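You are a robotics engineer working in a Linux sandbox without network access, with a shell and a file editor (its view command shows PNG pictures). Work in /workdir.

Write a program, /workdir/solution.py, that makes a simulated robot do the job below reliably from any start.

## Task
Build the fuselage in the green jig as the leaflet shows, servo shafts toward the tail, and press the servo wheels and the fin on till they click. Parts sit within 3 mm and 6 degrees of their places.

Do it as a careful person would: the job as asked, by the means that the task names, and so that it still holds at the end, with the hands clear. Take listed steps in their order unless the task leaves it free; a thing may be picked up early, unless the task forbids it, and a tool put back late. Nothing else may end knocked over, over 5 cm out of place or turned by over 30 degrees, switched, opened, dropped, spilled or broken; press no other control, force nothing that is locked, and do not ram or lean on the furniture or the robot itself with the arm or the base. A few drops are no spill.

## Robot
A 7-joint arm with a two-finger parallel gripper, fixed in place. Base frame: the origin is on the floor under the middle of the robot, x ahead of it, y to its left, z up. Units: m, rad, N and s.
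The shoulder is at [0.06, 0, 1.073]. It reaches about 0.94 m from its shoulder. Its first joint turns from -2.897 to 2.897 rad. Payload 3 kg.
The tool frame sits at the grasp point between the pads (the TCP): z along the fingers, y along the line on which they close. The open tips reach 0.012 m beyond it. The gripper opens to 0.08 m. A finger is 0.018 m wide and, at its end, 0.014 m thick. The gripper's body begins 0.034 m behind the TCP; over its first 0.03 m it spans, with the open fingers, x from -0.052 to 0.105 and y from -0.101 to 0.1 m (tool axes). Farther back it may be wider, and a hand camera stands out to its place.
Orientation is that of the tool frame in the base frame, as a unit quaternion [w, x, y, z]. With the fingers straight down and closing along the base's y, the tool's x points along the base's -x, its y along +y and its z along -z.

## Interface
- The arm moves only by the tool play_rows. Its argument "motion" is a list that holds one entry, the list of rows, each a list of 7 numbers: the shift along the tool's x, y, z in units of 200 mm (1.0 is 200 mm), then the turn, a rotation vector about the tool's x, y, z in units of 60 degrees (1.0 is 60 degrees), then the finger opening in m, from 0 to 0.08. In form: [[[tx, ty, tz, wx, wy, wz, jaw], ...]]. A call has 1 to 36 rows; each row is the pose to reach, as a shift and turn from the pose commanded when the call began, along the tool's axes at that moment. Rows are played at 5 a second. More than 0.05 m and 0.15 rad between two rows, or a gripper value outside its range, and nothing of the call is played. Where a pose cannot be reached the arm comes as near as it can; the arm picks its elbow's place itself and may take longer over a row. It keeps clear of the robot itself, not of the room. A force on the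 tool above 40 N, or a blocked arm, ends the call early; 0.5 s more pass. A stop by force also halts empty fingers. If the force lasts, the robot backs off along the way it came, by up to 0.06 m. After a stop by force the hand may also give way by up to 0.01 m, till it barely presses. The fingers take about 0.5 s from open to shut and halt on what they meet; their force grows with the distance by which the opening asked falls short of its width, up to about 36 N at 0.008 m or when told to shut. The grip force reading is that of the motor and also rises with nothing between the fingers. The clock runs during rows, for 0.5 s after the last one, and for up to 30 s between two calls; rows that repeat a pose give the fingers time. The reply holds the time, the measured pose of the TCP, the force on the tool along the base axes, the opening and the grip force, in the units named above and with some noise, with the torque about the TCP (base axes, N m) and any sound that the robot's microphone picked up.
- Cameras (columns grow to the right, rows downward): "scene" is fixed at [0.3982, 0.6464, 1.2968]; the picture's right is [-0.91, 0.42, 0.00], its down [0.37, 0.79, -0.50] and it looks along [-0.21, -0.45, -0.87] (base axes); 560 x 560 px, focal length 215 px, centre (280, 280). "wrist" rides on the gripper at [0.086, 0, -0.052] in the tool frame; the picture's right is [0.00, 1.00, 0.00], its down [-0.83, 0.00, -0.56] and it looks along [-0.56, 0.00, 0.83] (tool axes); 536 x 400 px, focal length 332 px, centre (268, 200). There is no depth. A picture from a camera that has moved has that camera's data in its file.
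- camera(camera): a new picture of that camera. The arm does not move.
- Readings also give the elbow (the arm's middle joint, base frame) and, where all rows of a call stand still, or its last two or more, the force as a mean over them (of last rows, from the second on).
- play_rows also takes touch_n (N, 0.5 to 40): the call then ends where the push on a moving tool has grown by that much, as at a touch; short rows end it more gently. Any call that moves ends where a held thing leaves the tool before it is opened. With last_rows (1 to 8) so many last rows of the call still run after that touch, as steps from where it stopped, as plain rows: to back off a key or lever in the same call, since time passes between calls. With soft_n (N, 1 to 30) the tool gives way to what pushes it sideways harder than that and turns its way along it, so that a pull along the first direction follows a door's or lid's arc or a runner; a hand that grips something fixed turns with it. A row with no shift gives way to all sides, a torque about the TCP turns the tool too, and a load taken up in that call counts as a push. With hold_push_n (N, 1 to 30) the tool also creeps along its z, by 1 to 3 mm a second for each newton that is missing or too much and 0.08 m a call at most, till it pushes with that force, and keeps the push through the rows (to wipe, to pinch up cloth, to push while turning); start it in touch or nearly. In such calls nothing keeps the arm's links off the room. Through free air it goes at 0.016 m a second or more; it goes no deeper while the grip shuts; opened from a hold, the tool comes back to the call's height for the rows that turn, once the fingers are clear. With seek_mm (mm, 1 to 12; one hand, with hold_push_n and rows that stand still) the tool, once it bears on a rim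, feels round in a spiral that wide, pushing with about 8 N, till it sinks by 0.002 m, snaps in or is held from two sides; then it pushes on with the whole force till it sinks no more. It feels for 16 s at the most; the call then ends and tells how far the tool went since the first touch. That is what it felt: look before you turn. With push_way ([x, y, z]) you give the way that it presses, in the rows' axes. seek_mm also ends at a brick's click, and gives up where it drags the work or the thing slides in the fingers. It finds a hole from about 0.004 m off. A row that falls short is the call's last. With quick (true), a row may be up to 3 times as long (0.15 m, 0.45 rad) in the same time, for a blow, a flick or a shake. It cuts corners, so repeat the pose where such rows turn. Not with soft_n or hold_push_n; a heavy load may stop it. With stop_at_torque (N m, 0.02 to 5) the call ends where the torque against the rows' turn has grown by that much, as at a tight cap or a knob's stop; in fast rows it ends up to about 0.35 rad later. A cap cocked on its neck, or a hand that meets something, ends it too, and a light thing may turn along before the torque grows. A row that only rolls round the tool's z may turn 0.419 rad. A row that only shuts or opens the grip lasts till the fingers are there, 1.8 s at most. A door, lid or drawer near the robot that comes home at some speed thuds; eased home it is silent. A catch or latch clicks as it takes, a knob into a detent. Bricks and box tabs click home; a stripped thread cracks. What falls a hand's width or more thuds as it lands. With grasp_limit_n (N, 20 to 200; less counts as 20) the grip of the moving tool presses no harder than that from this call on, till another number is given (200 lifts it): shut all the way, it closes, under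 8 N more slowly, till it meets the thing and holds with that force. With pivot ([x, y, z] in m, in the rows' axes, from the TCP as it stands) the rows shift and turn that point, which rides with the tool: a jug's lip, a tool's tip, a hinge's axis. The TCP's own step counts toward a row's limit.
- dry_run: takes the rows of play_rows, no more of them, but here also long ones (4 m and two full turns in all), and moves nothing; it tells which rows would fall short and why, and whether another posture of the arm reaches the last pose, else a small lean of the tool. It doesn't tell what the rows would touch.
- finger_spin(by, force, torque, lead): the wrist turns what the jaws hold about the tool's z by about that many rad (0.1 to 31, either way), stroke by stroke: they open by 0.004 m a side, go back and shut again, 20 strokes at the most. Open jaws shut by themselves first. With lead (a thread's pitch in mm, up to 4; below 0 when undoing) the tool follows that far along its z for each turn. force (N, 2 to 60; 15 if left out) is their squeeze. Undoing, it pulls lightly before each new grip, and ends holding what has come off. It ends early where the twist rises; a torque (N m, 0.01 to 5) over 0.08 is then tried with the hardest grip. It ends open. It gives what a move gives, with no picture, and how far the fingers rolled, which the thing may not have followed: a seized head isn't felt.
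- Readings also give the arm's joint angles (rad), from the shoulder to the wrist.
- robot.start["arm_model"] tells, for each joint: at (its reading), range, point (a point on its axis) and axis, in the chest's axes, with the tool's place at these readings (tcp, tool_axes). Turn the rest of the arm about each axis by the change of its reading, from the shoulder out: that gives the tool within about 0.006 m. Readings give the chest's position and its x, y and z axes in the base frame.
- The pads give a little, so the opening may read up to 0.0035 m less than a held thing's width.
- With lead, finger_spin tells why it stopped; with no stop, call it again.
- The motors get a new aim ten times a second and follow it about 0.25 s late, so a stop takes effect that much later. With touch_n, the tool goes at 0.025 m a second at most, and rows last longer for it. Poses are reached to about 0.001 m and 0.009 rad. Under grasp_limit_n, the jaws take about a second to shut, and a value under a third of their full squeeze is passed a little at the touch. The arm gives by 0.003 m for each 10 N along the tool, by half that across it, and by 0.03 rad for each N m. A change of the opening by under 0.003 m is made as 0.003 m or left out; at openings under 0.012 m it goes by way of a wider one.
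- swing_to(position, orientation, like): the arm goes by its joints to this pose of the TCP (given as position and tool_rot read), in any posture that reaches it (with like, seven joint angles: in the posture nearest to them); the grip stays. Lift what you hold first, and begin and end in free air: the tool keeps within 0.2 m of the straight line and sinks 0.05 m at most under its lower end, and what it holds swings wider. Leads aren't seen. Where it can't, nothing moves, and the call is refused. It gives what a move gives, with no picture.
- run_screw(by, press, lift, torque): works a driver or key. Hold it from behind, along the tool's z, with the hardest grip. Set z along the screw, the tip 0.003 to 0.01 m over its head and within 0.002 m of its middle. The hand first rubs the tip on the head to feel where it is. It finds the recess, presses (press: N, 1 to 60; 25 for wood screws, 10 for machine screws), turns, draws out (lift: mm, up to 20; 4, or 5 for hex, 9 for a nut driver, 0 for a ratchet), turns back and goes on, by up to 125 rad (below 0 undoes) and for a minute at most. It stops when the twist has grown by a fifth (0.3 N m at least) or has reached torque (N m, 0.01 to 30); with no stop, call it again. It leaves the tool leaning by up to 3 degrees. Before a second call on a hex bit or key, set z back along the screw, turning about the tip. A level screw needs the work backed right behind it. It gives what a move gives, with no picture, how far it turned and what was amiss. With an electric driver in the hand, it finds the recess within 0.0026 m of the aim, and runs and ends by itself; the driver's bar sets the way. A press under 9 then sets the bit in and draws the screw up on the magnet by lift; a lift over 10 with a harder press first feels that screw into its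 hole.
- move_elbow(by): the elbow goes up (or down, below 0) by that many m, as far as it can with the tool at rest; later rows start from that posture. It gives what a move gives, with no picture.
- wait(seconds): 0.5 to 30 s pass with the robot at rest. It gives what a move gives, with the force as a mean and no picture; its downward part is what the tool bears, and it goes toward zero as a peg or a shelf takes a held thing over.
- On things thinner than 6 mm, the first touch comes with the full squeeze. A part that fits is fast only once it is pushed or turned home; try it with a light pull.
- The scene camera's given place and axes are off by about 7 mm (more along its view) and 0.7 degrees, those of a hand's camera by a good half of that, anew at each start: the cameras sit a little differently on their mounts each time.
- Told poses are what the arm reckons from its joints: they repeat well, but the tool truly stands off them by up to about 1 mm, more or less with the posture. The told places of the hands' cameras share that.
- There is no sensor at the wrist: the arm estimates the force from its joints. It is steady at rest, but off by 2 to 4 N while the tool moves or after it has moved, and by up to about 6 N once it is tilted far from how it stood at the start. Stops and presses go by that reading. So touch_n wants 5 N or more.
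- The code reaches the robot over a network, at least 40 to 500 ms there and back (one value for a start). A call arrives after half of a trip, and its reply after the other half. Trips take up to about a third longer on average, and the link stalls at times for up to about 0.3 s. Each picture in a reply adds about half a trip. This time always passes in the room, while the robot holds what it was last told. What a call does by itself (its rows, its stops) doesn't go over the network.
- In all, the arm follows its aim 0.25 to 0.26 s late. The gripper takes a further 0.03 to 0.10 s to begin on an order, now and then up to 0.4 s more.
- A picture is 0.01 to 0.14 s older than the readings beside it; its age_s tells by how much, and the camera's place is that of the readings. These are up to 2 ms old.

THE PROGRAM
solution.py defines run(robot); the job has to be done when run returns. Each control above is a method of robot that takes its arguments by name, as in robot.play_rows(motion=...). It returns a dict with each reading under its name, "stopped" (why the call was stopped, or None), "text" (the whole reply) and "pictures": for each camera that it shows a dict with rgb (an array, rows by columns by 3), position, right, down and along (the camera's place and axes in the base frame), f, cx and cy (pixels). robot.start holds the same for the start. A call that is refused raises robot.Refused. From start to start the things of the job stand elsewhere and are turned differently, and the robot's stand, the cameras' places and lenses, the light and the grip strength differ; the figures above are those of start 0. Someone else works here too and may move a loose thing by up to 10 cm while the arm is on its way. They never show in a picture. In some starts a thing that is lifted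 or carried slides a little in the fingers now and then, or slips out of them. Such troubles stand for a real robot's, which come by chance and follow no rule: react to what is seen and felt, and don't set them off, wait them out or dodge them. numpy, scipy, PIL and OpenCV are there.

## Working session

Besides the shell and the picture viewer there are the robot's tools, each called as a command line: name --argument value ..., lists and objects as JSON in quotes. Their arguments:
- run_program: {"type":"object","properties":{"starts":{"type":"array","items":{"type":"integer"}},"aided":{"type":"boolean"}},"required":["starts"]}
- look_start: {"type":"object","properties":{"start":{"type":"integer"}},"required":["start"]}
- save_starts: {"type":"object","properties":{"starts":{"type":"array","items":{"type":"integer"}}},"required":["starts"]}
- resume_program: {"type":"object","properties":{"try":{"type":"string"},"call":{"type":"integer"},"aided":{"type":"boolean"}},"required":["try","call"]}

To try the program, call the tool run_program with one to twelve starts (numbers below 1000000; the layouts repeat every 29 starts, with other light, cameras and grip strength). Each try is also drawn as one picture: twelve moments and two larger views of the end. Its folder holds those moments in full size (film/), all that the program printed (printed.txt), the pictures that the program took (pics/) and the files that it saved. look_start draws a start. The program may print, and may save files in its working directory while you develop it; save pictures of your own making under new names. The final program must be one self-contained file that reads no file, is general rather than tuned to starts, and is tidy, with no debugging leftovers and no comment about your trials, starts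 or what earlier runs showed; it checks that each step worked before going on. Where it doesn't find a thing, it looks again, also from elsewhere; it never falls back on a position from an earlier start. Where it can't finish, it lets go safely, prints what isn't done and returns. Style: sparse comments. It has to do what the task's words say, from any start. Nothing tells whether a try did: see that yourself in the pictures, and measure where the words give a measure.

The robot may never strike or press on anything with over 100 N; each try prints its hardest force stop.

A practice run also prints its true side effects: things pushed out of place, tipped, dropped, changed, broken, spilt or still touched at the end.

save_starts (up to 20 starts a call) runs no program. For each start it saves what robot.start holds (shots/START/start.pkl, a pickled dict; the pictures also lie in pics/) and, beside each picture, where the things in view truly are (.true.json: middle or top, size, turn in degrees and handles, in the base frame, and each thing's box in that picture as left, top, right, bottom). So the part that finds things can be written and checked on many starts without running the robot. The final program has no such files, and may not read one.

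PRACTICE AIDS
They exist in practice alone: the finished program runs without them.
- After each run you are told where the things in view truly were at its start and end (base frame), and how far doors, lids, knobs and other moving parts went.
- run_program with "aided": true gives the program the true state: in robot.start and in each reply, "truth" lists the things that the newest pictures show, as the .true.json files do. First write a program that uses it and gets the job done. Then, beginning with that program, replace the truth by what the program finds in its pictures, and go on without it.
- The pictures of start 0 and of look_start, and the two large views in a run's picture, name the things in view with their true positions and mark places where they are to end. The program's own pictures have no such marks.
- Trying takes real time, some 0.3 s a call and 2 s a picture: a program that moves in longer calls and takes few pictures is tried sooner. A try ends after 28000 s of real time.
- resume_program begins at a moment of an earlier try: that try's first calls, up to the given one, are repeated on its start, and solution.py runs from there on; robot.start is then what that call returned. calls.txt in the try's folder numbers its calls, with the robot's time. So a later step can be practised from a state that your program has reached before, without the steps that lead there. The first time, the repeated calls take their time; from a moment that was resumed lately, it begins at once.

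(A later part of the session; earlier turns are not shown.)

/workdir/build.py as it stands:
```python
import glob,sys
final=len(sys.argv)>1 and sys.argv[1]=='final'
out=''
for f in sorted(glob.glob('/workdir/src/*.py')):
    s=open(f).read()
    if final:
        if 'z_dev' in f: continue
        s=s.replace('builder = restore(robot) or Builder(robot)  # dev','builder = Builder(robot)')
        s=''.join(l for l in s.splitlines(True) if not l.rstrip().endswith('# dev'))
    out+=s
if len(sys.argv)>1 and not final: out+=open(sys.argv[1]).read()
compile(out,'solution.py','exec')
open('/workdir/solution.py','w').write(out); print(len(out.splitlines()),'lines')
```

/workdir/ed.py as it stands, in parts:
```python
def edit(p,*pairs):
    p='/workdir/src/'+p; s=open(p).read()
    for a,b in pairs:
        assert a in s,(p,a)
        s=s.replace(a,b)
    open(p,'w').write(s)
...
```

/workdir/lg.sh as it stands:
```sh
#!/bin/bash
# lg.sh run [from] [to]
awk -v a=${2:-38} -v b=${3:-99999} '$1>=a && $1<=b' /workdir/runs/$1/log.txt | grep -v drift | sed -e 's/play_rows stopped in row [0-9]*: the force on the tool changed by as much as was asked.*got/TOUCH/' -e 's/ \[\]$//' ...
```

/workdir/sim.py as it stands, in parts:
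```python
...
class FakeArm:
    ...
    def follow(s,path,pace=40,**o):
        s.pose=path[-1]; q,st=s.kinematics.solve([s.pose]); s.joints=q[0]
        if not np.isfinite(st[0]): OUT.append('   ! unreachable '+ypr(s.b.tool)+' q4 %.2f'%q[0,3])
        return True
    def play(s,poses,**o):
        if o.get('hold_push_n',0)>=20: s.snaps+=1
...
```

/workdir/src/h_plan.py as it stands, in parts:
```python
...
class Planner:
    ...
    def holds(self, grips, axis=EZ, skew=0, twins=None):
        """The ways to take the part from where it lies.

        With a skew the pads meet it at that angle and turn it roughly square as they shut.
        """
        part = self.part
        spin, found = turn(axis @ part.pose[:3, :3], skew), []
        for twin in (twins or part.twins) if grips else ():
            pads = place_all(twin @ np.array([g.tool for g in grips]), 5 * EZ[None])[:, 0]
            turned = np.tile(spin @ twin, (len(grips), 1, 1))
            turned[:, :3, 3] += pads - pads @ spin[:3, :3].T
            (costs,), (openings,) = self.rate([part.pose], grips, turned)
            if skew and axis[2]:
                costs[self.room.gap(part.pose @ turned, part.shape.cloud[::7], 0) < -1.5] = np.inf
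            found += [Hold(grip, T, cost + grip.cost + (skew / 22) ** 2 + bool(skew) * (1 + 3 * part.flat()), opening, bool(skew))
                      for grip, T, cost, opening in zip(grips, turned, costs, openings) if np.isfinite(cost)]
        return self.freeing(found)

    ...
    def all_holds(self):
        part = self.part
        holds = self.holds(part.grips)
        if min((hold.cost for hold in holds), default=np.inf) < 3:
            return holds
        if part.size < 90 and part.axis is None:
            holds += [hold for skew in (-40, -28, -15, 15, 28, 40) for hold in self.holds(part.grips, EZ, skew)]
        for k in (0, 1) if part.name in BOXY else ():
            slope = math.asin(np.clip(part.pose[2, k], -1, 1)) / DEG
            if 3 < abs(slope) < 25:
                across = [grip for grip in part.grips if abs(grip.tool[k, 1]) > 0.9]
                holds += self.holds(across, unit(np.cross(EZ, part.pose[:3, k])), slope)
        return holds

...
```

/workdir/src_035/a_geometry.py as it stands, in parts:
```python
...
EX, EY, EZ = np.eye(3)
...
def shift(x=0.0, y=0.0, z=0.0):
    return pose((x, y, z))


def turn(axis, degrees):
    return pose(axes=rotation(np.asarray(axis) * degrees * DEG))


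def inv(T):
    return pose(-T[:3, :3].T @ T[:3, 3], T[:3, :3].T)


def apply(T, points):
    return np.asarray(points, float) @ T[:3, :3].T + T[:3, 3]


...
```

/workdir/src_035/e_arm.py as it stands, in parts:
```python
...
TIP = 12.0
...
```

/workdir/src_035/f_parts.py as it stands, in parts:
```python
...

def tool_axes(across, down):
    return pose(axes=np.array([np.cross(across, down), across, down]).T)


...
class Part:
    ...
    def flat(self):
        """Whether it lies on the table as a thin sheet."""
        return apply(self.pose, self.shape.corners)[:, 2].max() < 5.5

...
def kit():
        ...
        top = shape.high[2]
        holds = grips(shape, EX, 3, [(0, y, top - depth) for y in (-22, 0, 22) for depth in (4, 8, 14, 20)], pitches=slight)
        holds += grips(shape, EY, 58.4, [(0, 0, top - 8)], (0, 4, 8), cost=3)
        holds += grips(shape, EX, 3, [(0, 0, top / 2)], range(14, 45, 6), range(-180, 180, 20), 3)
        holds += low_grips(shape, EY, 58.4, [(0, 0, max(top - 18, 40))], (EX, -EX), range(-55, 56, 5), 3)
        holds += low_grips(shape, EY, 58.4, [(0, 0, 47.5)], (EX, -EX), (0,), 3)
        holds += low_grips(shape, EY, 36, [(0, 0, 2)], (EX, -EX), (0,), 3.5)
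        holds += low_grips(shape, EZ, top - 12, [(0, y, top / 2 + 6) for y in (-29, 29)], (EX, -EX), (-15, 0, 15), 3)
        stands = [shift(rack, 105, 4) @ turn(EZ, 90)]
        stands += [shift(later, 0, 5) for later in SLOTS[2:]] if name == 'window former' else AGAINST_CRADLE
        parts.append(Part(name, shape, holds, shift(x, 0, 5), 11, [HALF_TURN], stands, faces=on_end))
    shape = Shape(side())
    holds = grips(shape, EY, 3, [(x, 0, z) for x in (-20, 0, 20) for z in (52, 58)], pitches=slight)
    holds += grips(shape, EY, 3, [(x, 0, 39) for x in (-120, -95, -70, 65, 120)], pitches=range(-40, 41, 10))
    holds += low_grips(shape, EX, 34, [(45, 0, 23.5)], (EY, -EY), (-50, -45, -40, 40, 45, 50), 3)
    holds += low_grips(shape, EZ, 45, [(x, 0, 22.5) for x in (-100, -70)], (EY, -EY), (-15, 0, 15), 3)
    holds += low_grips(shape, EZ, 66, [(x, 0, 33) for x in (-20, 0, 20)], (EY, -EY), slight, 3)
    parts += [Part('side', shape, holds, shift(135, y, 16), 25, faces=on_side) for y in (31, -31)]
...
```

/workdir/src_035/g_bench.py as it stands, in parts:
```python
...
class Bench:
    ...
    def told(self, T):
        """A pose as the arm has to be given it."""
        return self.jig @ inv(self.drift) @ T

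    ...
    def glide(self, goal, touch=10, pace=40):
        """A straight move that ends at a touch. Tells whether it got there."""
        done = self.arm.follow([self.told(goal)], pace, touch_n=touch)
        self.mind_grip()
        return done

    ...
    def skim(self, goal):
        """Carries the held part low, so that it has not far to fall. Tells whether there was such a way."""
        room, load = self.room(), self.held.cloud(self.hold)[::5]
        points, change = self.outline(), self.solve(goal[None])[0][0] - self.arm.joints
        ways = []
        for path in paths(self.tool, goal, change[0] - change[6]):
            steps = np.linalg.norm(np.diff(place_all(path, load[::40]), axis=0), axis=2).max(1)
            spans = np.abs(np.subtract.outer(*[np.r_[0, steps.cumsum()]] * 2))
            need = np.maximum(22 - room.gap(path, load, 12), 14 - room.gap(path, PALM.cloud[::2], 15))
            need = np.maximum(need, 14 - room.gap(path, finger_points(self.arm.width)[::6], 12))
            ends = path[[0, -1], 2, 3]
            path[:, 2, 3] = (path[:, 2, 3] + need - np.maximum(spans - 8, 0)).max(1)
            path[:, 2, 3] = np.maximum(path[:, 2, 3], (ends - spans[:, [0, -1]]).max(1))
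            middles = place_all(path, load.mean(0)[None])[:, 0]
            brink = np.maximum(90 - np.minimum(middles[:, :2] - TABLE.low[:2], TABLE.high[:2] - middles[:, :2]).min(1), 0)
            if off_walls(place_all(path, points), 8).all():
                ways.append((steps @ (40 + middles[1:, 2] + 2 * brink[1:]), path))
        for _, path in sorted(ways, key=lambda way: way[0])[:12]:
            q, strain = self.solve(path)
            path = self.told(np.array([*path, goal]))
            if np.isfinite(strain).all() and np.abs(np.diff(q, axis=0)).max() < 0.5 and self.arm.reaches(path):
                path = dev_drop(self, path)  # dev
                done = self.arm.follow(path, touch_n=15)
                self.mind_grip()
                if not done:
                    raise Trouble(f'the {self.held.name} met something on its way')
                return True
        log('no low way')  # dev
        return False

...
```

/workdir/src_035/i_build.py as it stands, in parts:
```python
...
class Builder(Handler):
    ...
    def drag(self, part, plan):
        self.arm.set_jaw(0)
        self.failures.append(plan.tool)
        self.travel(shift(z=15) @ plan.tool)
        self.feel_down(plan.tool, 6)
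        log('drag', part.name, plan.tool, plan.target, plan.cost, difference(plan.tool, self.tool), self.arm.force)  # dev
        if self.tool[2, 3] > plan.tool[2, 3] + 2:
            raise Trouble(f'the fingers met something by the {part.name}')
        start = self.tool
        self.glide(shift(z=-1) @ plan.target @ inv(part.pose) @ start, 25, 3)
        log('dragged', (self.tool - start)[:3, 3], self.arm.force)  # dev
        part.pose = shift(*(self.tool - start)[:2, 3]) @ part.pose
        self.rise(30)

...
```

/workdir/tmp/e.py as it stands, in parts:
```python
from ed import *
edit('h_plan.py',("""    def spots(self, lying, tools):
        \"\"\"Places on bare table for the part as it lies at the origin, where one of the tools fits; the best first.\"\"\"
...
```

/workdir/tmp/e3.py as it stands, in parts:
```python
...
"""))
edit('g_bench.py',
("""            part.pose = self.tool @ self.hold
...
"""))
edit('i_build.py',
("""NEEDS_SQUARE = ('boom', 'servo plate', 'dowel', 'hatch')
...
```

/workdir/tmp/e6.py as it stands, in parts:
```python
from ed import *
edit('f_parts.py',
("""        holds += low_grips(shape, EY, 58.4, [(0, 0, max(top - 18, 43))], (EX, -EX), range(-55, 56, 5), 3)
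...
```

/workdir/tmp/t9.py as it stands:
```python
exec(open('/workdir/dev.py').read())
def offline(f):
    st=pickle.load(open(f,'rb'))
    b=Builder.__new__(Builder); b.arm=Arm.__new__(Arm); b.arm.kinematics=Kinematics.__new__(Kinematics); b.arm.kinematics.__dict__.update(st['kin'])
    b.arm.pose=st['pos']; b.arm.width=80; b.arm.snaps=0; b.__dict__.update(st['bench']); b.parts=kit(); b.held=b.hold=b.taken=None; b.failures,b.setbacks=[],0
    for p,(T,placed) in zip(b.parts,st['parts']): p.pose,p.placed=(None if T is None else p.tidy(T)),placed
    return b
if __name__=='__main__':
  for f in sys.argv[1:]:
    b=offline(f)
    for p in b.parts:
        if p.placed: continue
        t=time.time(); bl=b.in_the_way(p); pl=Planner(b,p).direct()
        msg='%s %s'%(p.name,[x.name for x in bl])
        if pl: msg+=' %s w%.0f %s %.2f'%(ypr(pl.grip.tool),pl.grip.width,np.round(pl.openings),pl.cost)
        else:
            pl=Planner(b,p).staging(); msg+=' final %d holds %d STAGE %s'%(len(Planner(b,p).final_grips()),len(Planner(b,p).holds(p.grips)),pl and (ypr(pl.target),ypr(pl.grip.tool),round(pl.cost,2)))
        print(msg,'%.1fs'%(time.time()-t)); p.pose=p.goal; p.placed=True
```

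```bash
cd /workdir && ls runs/035_start169 | head -30; cat fin.py; cat tmp/v1.py; cat show.py
```

```text
calls.txt
film
film.png
log.txt
notes.pkl
pics
printed.txt
solution.py
state0041.pkl
state0068.pkl
state0111.pkl
state0139.pkl
state0182.pkl
state0209.pkl
state0239.pkl
state0273.pkl
state0315.pkl
state0355.pkl
state0383.pkl
state0422.pkl
state0461.pkl
state0500.pkl
state0538.pkl
state0604.pkl
state0625.pkl
state0693.pkl
state0734.pkl
state0773.pkl
state0787.pkl
state0820.pkl
"""fin.py run-prefix: last true offsets (aided runs) of the parts from their goals; prints those over a limit"""
exec(open('/workdir/dev.py').read())
NAMES={'small battery':[0],'receiver':[1],'firewall':[2],'window former':[3],'forked former':[4],'low former':[5],'fuselage side':[6,7],'tail boom':[8],'servo plate':[9],'micro servo':[10,11],'servo wheel':[12,13],'wing dowel':[14,15],'nose hatch':[16],'tailplane':[17],'tail fin':[18]}
G={0:(45,0,35),1:(135,0,40),2:(0,0,32.5),3:(90,0,42),4:(180,0,42),5:(270,0,29),6:(135,31,49),7:(135,-31,49),8:(330,0,49.5),9:(225,0,60.5),10:(225,17,62),11:(225,-17,62),12:(230.5,17,78.5),13:(230.5,-17,78.5),14:(107,0,72),15:(163,0,72),16:(39.3,0,69.5),17:(465,0,53),18:(469,0,96)}
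lim=float(sys.argv[2]) if len(sys.argv)>2 else 1.6
for d in sorted(glob.glob('/workdir/runs/'+sys.argv[1]+'*')):
    run=os.path.basename(d)
    if not os.path.exists(d+'/truth.pkl'): continue
    T=truths(run); Jt=true_jig(things(int(run.split('start')[1])%29)); last={}
    for c in sorted(T):
        for t in T[c]:
            if 'yaw' in t and t['name'] in NAMES:
                p=apply(inv(Jt),np.array(t['centre'])*1000); k=min(NAMES[t['name']],key=lambda k:np.linalg.norm(p-G[k]))
                if np.linalg.norm(p-G[k])<20: last[k]=(p-G[k],t['tilt'],(t['yaw']-heading(Jt)+45)%90-45,c)
    s=''
    for k in range(19):
        if k not in last: s+=' %d:?'%k; continue
        e,tilt,yaw,c=last[k]
        if np.linalg.norm(e)>lim or (k not in(14,15) and min(tilt,180-tilt)>2) or (abs(yaw)>2 and k not in (12,13)): s+=' %d:(%.1f %.1f %.1f t%d y%.0f)'%(k,*e,tilt,yaw)
    print(run[4:],s)
exec(open('/workdir/dev.py').read())
r=sys.argv[1]; cs=[int(c) for c in sys.argv[2].split(',')]; ims=[];lab=[]
for n in notes(r):
    if n['call'] in cs:
        for v in note_views(n)[:int(sys.argv[3]) if len(sys.argv)>3 else 2]:
            ims.append(draw(v,note_bodies(n)[2:]+[(FIXTURES,np.eye(4))],1)); lab.append('%s %d'%(n['label'],n['call']))
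mont(ims,3,'/workdir/tmp/a.png',lab)
"""show.py run 'python filter on n (c=call, l=label, p=part index)' [cols] [scale] [crop] [all]"""
exec(open('/workdir/dev.py').read())
a=sys.argv; ims=[];lab=[]
cols=int(a[3]) if len(a)>3 else 4; s=float(a[4]) if len(a)>4 else 1.5; cr=int(a[5]) if len(a)>5 else 400; mode=a[6] if len(a)>6 else ''
for run in a[1].split(','):
  for n in notes(run):
    if not eval(a[2],dict(c=n['call'],l=n['label'],p=n['part'])): continue
    i=n['part']; b=[(KIT()[i].shape,n['poses'][i])] if n['poses'][i] is not None else []
    for v in note_views(n):
        if mode=='all': im=draw(v,note_bodies(n),s,None)
        elif mode=='raw': im=draw(v,b,s,cr or None,note_bodies(n,i),None)
        else: im=draw(v,b,s,cr or None,note_bodies(n,i))
        ims.append(im); lab.append('%s %d %s'%(run.split('start')[-1],n['call'],n['label']))
mont(ims,cols,'/workdir/tmp/a.png',lab); print(len(ims))
```

```bash
cd /workdir && python3 tmp/v1.py 035_start169 893,894,895,896,897,898,899,900,901,902,903,904,905 3; W=190 ./lg.sh 035_start169 884 930; cat runs/035_start169/printed.txt | tail -30
```

```text
884 TROUBLE the servo wheel slipped out of the fingers 
886 ===== 13 servo wheel clock 1627.90 cpu 146.66 real 1288.20
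893 flipped
893 find servo wheel (369.9 -109.9 9.0|173.5 0 -180.0) .27 -.09 .23 2
904 find servo wheel (317.5 -42.9 26.4|162.5 0 90.0) .35 -.05 .33 5
911 find servo wheel (317.4 -45.7 27.8|153.2 -.3 83.1) .37 -.10 .33 2
911 find servo wheel (532.1 -68.4 10.5|-33.4 0 90.0) .23 .23 .32 7
918 find servo wheel (452.9 -102.6 0|-118.5 0 0) .33 -.02 .32 2
Setback: the firewall slipped out of the fingers
Setback: the grip on the firewall failed
Setback: the forked former slipped out of the fingers
Setback: the grip on the servo plate failed
Setback: the servo wheel has moved
Setback: the servo wheel slipped out of the fingers
Setback: the servo wheel slipped out of the fingers
Setback: the servo wheel was not found
Setback: the servo wheel was not found
Setback: the servo wheel was not found
```

View /workdir/tmp/a.png

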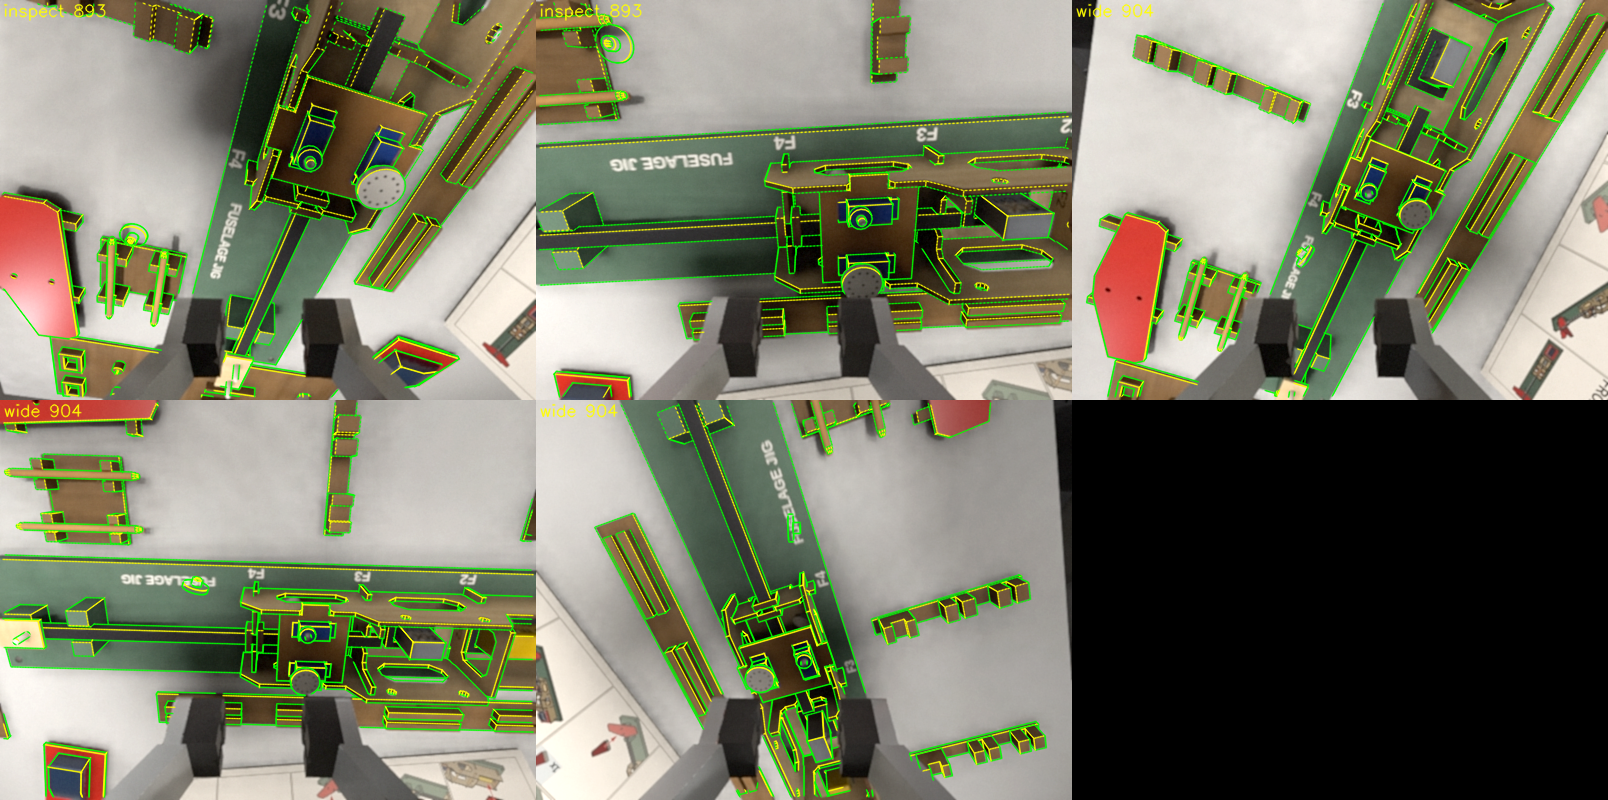

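```bash
cd /workdir && rm -f STOP DROP && cat > tmp/e40.py <<'EOF'
from ed import *
edit('f_parts.py',
("""        stands = [shift(rack, 105, 4) @ turn(EZ, 90)]
""","""        holds = [g for g in holds if g.width != 58.4 or not between_pads(g.tool, [(-1.5, 0, 38.2), (1.5, 0, 38.2)])]
        stands = [shift(rack, 105, 4) @ turn(EZ, 90)]
"""),
("""def tool_axes(across, down):""","""def between_pads(tool, points):
    x, _, z = apply(inv(tool), points).T
    return ((np.abs(x) < 9) & (z < TIP)).any()


def tool_axes(across, down):"""))
edit('h_plan.py',
("bool(skew) * (1 + 3 * part.flat())","bool(skew)"),
("if part.size < 90 and part.axis is None:","if part.size < 90 and part.axis is None and (part.shape.high - part.shape.low).min() > 5:"))
edit('i_build.py',
("""        self.glide(shift(z=-1) @ plan.target @ inv(part.pose) @ start, 25, 3)
""","""        press = dict(hold_push_n=8, push_way=list(map(float, -EZ @ start[:3, :3])))
        self.arm.play([self.arm.aim] * 5, **press)
        self.arm.follow([self.told(plan.target @ inv(part.pose) @ self.tool)], 4, **press)
"""))
edit('g_bench.py',
("""                ways.append((steps @ (40 + middles[1:, 2] + 2 * brink[1:]), path))""",
"""                over_fuselage = (np.abs(middles[:, :2] - (135, 0)) < (160, 45)).all(1)
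                ways.append((steps @ (40 + middles[:, 2] + 2 * brink + 120 * over_fuselage)[1:], path))"""))
EOF
cat ed.py; PYTHONPATH=. python3 tmp/e40.py && python3 build.py && cat sim.py
```

```text
def edit(p,*pairs):
    p='/workdir/src/'+p; s=open(p).read()
    for a,b in pairs:
        assert a in s,(p,a)
        s=s.replace(a,b)
    open(p,'w').write(s)
def between(p,a,b,new):
    p='/workdir/src/'+p; s=open(p).read(); i=s.index(a); j=s.index(b,i) if b else len(s)
    open(p,'w').write(s[:i]+new+s[j:])
2823 lines
"""sim.py layouts... : offline run of the planner with a perfect arm and perfect sight"""
__name0__=__name__; __name__='x'
exec(open('/workdir/tmp/t9.py').read())
class Ref(Exception): pass
class FakeArm:
    def __init__(s,b):
        s.kinematics=b.arm.kinematics; s.pose=b.arm.pose; s.width=s.jaw=80; s.grip=0; s.snaps=0; s.stopped=None; s.force=np.zeros(3); s.b=b
        s.joints=s.kinematics.solve([s.pose])[0][0]; s.robot=type('R',(),{'Refused':Ref})
    def follow(s,path,pace=40,**o):
        s.pose=path[-1]; q,st=s.kinematics.solve([s.pose]); s.joints=q[0]
        if not np.isfinite(st[0]): OUT.append('   ! unreachable '+ypr(s.b.tool)+' q4 %.2f'%q[0,3])
        return True
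    def play(s,poses,**o):
        if o.get('hold_push_n',0)>=20: s.snaps+=1
    def set_jaw(s,mm): s.jaw=s.width=mm if mm else s.grip
    def rest(s,*a): pass
    def reaches(s,p): return True
    def swing(s,g,q): s.pose=g; s.joints=q
class Seen:
    def __init__(s,shape,T,*a,**k): s.pose=T; s.edges=s.colours=s.quality=s.score=1; s.found=True
Sighting=Fit=Seen
def in_hand(part,tool,grasped,*a): return tool@grasped,False
class Scorer:
    def __init__(s,*a): pass
    def __call__(s,p): return -np.abs(np.arange(len(p))-len(p)//2)
def best_views(*a): return []
OUT=[]
def log(*a):
    if a[0] in('aside','drag','swung','TROUBLE','TROUBLE again','tour','no low way') or a[0]=='plan' and (VERB or a[-1]>6): OUT.append('   '+' '.join(map(_fmt,a)))
def checkpoint(*a): pass
def note(*a): pass
def print_(*a): pass
Fitting.push=lambda s,d,**k: s.arm.follow([s.bench.told(s.short_of(max(d,0)))])
class Sim(Builder):
    def look(s): return None
    def shoot(s): return None,None
    def register(s,*a): return None
    def clues(s,*a): return []
    def remeasure(s,*a): return True
    def find(s,part,*a,**k): part.prior=np.eye(6); return Seen(None,part.pose)
    def feel_down(s,goal,*a): s.glide(goal); return False
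    def grasp(s,part,hold,views): s.arm.grip=hold.grip.width; super().grasp(part,hold,views)
    def set_down(s,plan):
        part=s.held; super().set_down(plan)
        part.pose=part.tidy(part.pose)
def make(f):
    b=offline(f); b.__class__=Sim; b.drift=np.eye(4); b.arm=FakeArm(b); return b
VERB=False
if __name0__=='__main__':
    import builtins,io,contextlib
    for n in sys.argv[1:]:
        if n=='-v': VERB=True; continue
        t=time.time(); b=make(n if '/' in n else f'lay/{n}.pkl'); OUT.clear()
        with contextlib.redirect_stdout(io.StringIO()):
            for p in b.parts:
                if not b.place(p): OUT.append('   FAILED '+p.name+' '+ypr(p.pose)); p.pose,p.placed=p.goal,True
        print(n,'%.0fs'%(time.time()-t)); print('\n'.join(dict.fromkeys(OUT)),flush=True)
```

```bash
cd /workdir && export OMP_NUM_THREADS=1 PYTHONWARNINGS=ignore && (python3 sim.py 22 24 0 > tmp/o1.txt 2>&1 &) ; python3 sim.py 26 27 runs/035_start168/state0291.pkl > tmp/o2.txt 2>&1; sleep 20; cut -c1-200 tmp/o1.txt tmp/o2.txt
```

```text
22 59s
   aside boom (-65.0 175.0 8.0|-120.0 0.0 0.0) (-10.0 0.0 10.0|0.0 0.0 180.0) 10 24.00 24.00 False None 0.79 4.29
   aside servo plate (-80.0 -155.0 6.6|-150.0 0.0 -8.0) (-2.2 -32.2 9.6|0.5 -3.7 -167.1) 14.00 28.00 28.00 True None 1.56 6.43
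24 83s
   aside boom (-80.0 -50.0 8.0|-90.0 0.0 0.0) (5.0 0.0 8.0|180.0 0.0 180.0) 10 24.00 24.00 False None 0.82 4.53
   aside receiver (-20.0 -125.0 22.6|60.0 -8.0 0.0) (20.8 0.0 12.0|180.0 -60.0 180.0) 16.00 30.00 30.00 False None 1.87 7.53
   drag servo plate (564.3 215.3 17.6|72.8 -21.9 180.0) (554.9 227.6 1.5|-39.7 0.0 -0.1) 8.95 [-0.0 0.0 0.0|-0.0 0.0 0.0] [0.0, 0.0, 0.0]
   TROUBLE 'FakeArm' object has no attribute 'aim' Traceback (most recent call last): /   File "/workdir/src/i_build.py", line 498, in attempt /     step(*arguments) /     ~~~~^^^^^^^^^^^^ /   File "/
   drag servo plate (573.5 213.5 18.0|-99.5 19.9 177.4) (554.9 227.6 1.5|-39.7 0.0 -0.1) 8.99 [0.0 0.0 0.0|-0.0 0.0 -0.0] [0.0, 0.0, 0.0]
   drag servo plate (590.8 199.1 18.2|78.9 -16.9 175.6) (554.9 227.6 1.5|-39.7 0.0 -0.1) 8.87 [-0.0 0.0 0.0|-0.0 0.0 -0.0] [0.0, 0.0, 0.0]
   drag servo plate (567.7 210.0 18.5|169.8 -2.1 161.7) (554.9 227.6 1.5|-39.7 0.0 -0.1) 8.91 [0.0 -0.0 0.0|-0.0 -0.0 0.0] [0.0, 0.0, 0.0]
   drag servo plate (575.2 213.6 19.9|-21.4 -5.3 -160.4) (554.9 227.6 1.5|-39.7 0.0 -0.1) 8.96 [0.0 0.0 0.0|0.0 0.0 0.0] [0.0, 0.0, 0.0]
   drag servo plate (565.0 232.8 17.8|72.3 -26.4 180.0) (554.9 227.6 1.5|-39.7 0.0 -0.1) 9.10 [-0.0 -0.0 -0.0|-0.0 -0.0 0.0] [0.0, 0.0, 0.0]
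   drag servo plate (566.7 223.5 18.8|-115.9 24.4 -174.9) (554.9 227.6 1.5|-39.7 0.0 -0.1) 9.02 [0.0 -0.0 0.0|-0.0 0.0 -0.0] [0.0, 0.0, 0.0]
   FAILED servo plate (584.9 227.6 1.5 | -39.7 0.0 -0.1)
26 55s
   drag servo plate (507.5 243.7 17.8|-89.1 26.5 180.0) (564.2 232.8 1.6|-27.8 -0.1 -0.0) 9.30 [-0.0 0.0 -0.0|-0.0 -0.0 0.0] [0.0, 0.0, 0.0]
   TROUBLE 'FakeArm' object has no attribute 'aim' Traceback (most recent call last): /   File "/workdir/src/i_build.py", line 498, in attempt /     step(*arguments) /     ~~~~^^^^^^^^^^^^ /   File "/
   drag servo plate (487.3 247.6 17.4|-77.6 18.9 179.6) (564.2 232.8 1.6|-27.8 -0.1 -0.0) 9.56 [0.0 -0.0 -0.0|0.0 0.0 0.0] [0.0, 0.0, 0.0]
   drag servo plate (509.0 259.6 18.6|-95.2 30.7 173.4) (564.2 232.8 1.6|-27.8 -0.1 -0.0) 9.63 [0.0 0.0 0.0|-0.0 0.0 -0.0] [0.0, 0.0, 0.0]
   drag servo plate (507.8 246.6 21.1|-102.1 23.1 162.1) (564.2 232.8 1.6|-27.8 -0.1 -0.0) 12.70 [-0.0 -0.0 -0.0|0.0 -0.0 0.0] [0.0, 0.0, 0.0]
   drag servo plate (512.5 250.1 19.1|-8.0 3.0 -163.1) (564.2 232.8 1.6|-27.8 -0.1 -0.0) 10.09 [-0.0 -0.0 -0.0|0.0 -0.0 -0.0] [0.0, 0.0, 0.0]
   drag servo plate (523.5 241.7 17.9|-93.9 26.8 -180.0) (564.2 232.8 1.6|-27.8 -0.1 -0.0) 9.31 [0.0 0.0 0.0|0.0 0.0 0.0] [0.0, 0.0, 0.0]
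   drag servo plate (515.8 250.3 18.9|-8.6 0.0 -161.4) (564.2 232.8 1.6|-27.8 -0.1 -0.0) 11.23 [0.0 -0.0 0.0|0.0 -0.0 0.0] [0.0, 0.0, 0.0]
   FAILED servo plate (518.3 271.3 1.6 | -27.8 -0.1 -0.0)
27 56s
   aside battery (-95.0 -170.0 16.0|-90.0 0.0 0.0) (0.0 0.0 9.0|90.0 0.0 180.0) 62.00 76.00 76.00 True None 3.26 6.02
   aside servo (-50.0 -110.0 16.0|-120.0 0.0 0.0) (0.0 0.0 3.0|0.0 -20.0 180.0) 11.80 25.80 25.80 False None 1.27 4.98
runs/035_start168/state0291.pkl 25s
   no low way
```

```bash
cd /workdir && export OMP_NUM_THREADS=1 PYTHONWARNINGS=ignore && sed -i 's/^    def rest(s,\*a): pass/    aim=property(lambda s:s.pose)\n    def rest(s,*a): pass/' sim.py && (python3 sim.py 24 > tmp/o1.txt 2>&1 &) ; python3 sim.py 26 > tmp/o2.txt 2>&1; sleep 30; cut -c1-200 tmp/o1.txt tmp/o2.txt; rm -rf src_036; cp -r src src_036; python3 build.py; ls STOP DROP
```

```text
24 79s
   aside boom (-80.0 -50.0 8.0|-90.0 0.0 0.0) (5.0 0.0 8.0|180.0 0.0 180.0) 10 24.00 24.00 False None 0.82 4.53
   aside receiver (-20.0 -125.0 22.6|90.0 -8.0 0.0) (20.8 0.0 12.0|180.0 -60.0 180.0) 16.00 30.00 30.00 False None 1.87 7.53
   drag servo plate (558.5 208.5 17.9|-91.5 26.6 -180.0) (554.9 227.6 1.5|-39.7 0.0 -0.1) 9.05 [0.0 0.0 0.0|-0.0 -0.0 -0.0] [0.0, 0.0, 0.0]

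   aside boom (-80.0 -50.0 8.0|-90.0 0.0 0.0) (-40.0 0.0 10.0|0.0 0.0 180.0) 10 24.00 24.00 False None 1.43 5.33
   aside battery (280.0 -110.0 11.0|150.0 0.0 90.0) (0.0 6.0 0.0|90.0 -90.0 0.0) 62.00 76.00 76.00 False None 1.16 10.67
   aside battery (280.0 -110.0 18.3|180.0 0.0 -15.0) (0.0 -15.6 9.0|90.0 -60.0 180.0) 62.00 76.00 76.00 False None 1.63 7.88
26 57s
   drag servo plate (507.5 243.7 17.8|-89.1 26.5 180.0) (564.2 232.8 1.6|-27.8 -0.1 -0.0) 9.30 [-0.0 0.0 -0.0|-0.0 -0.0 0.0] [0.0, 0.0, 0.0]
2823 lines
ls: cannot access 'STOP': No such file or directory
ls: cannot access 'DROP': No such file or directory
```

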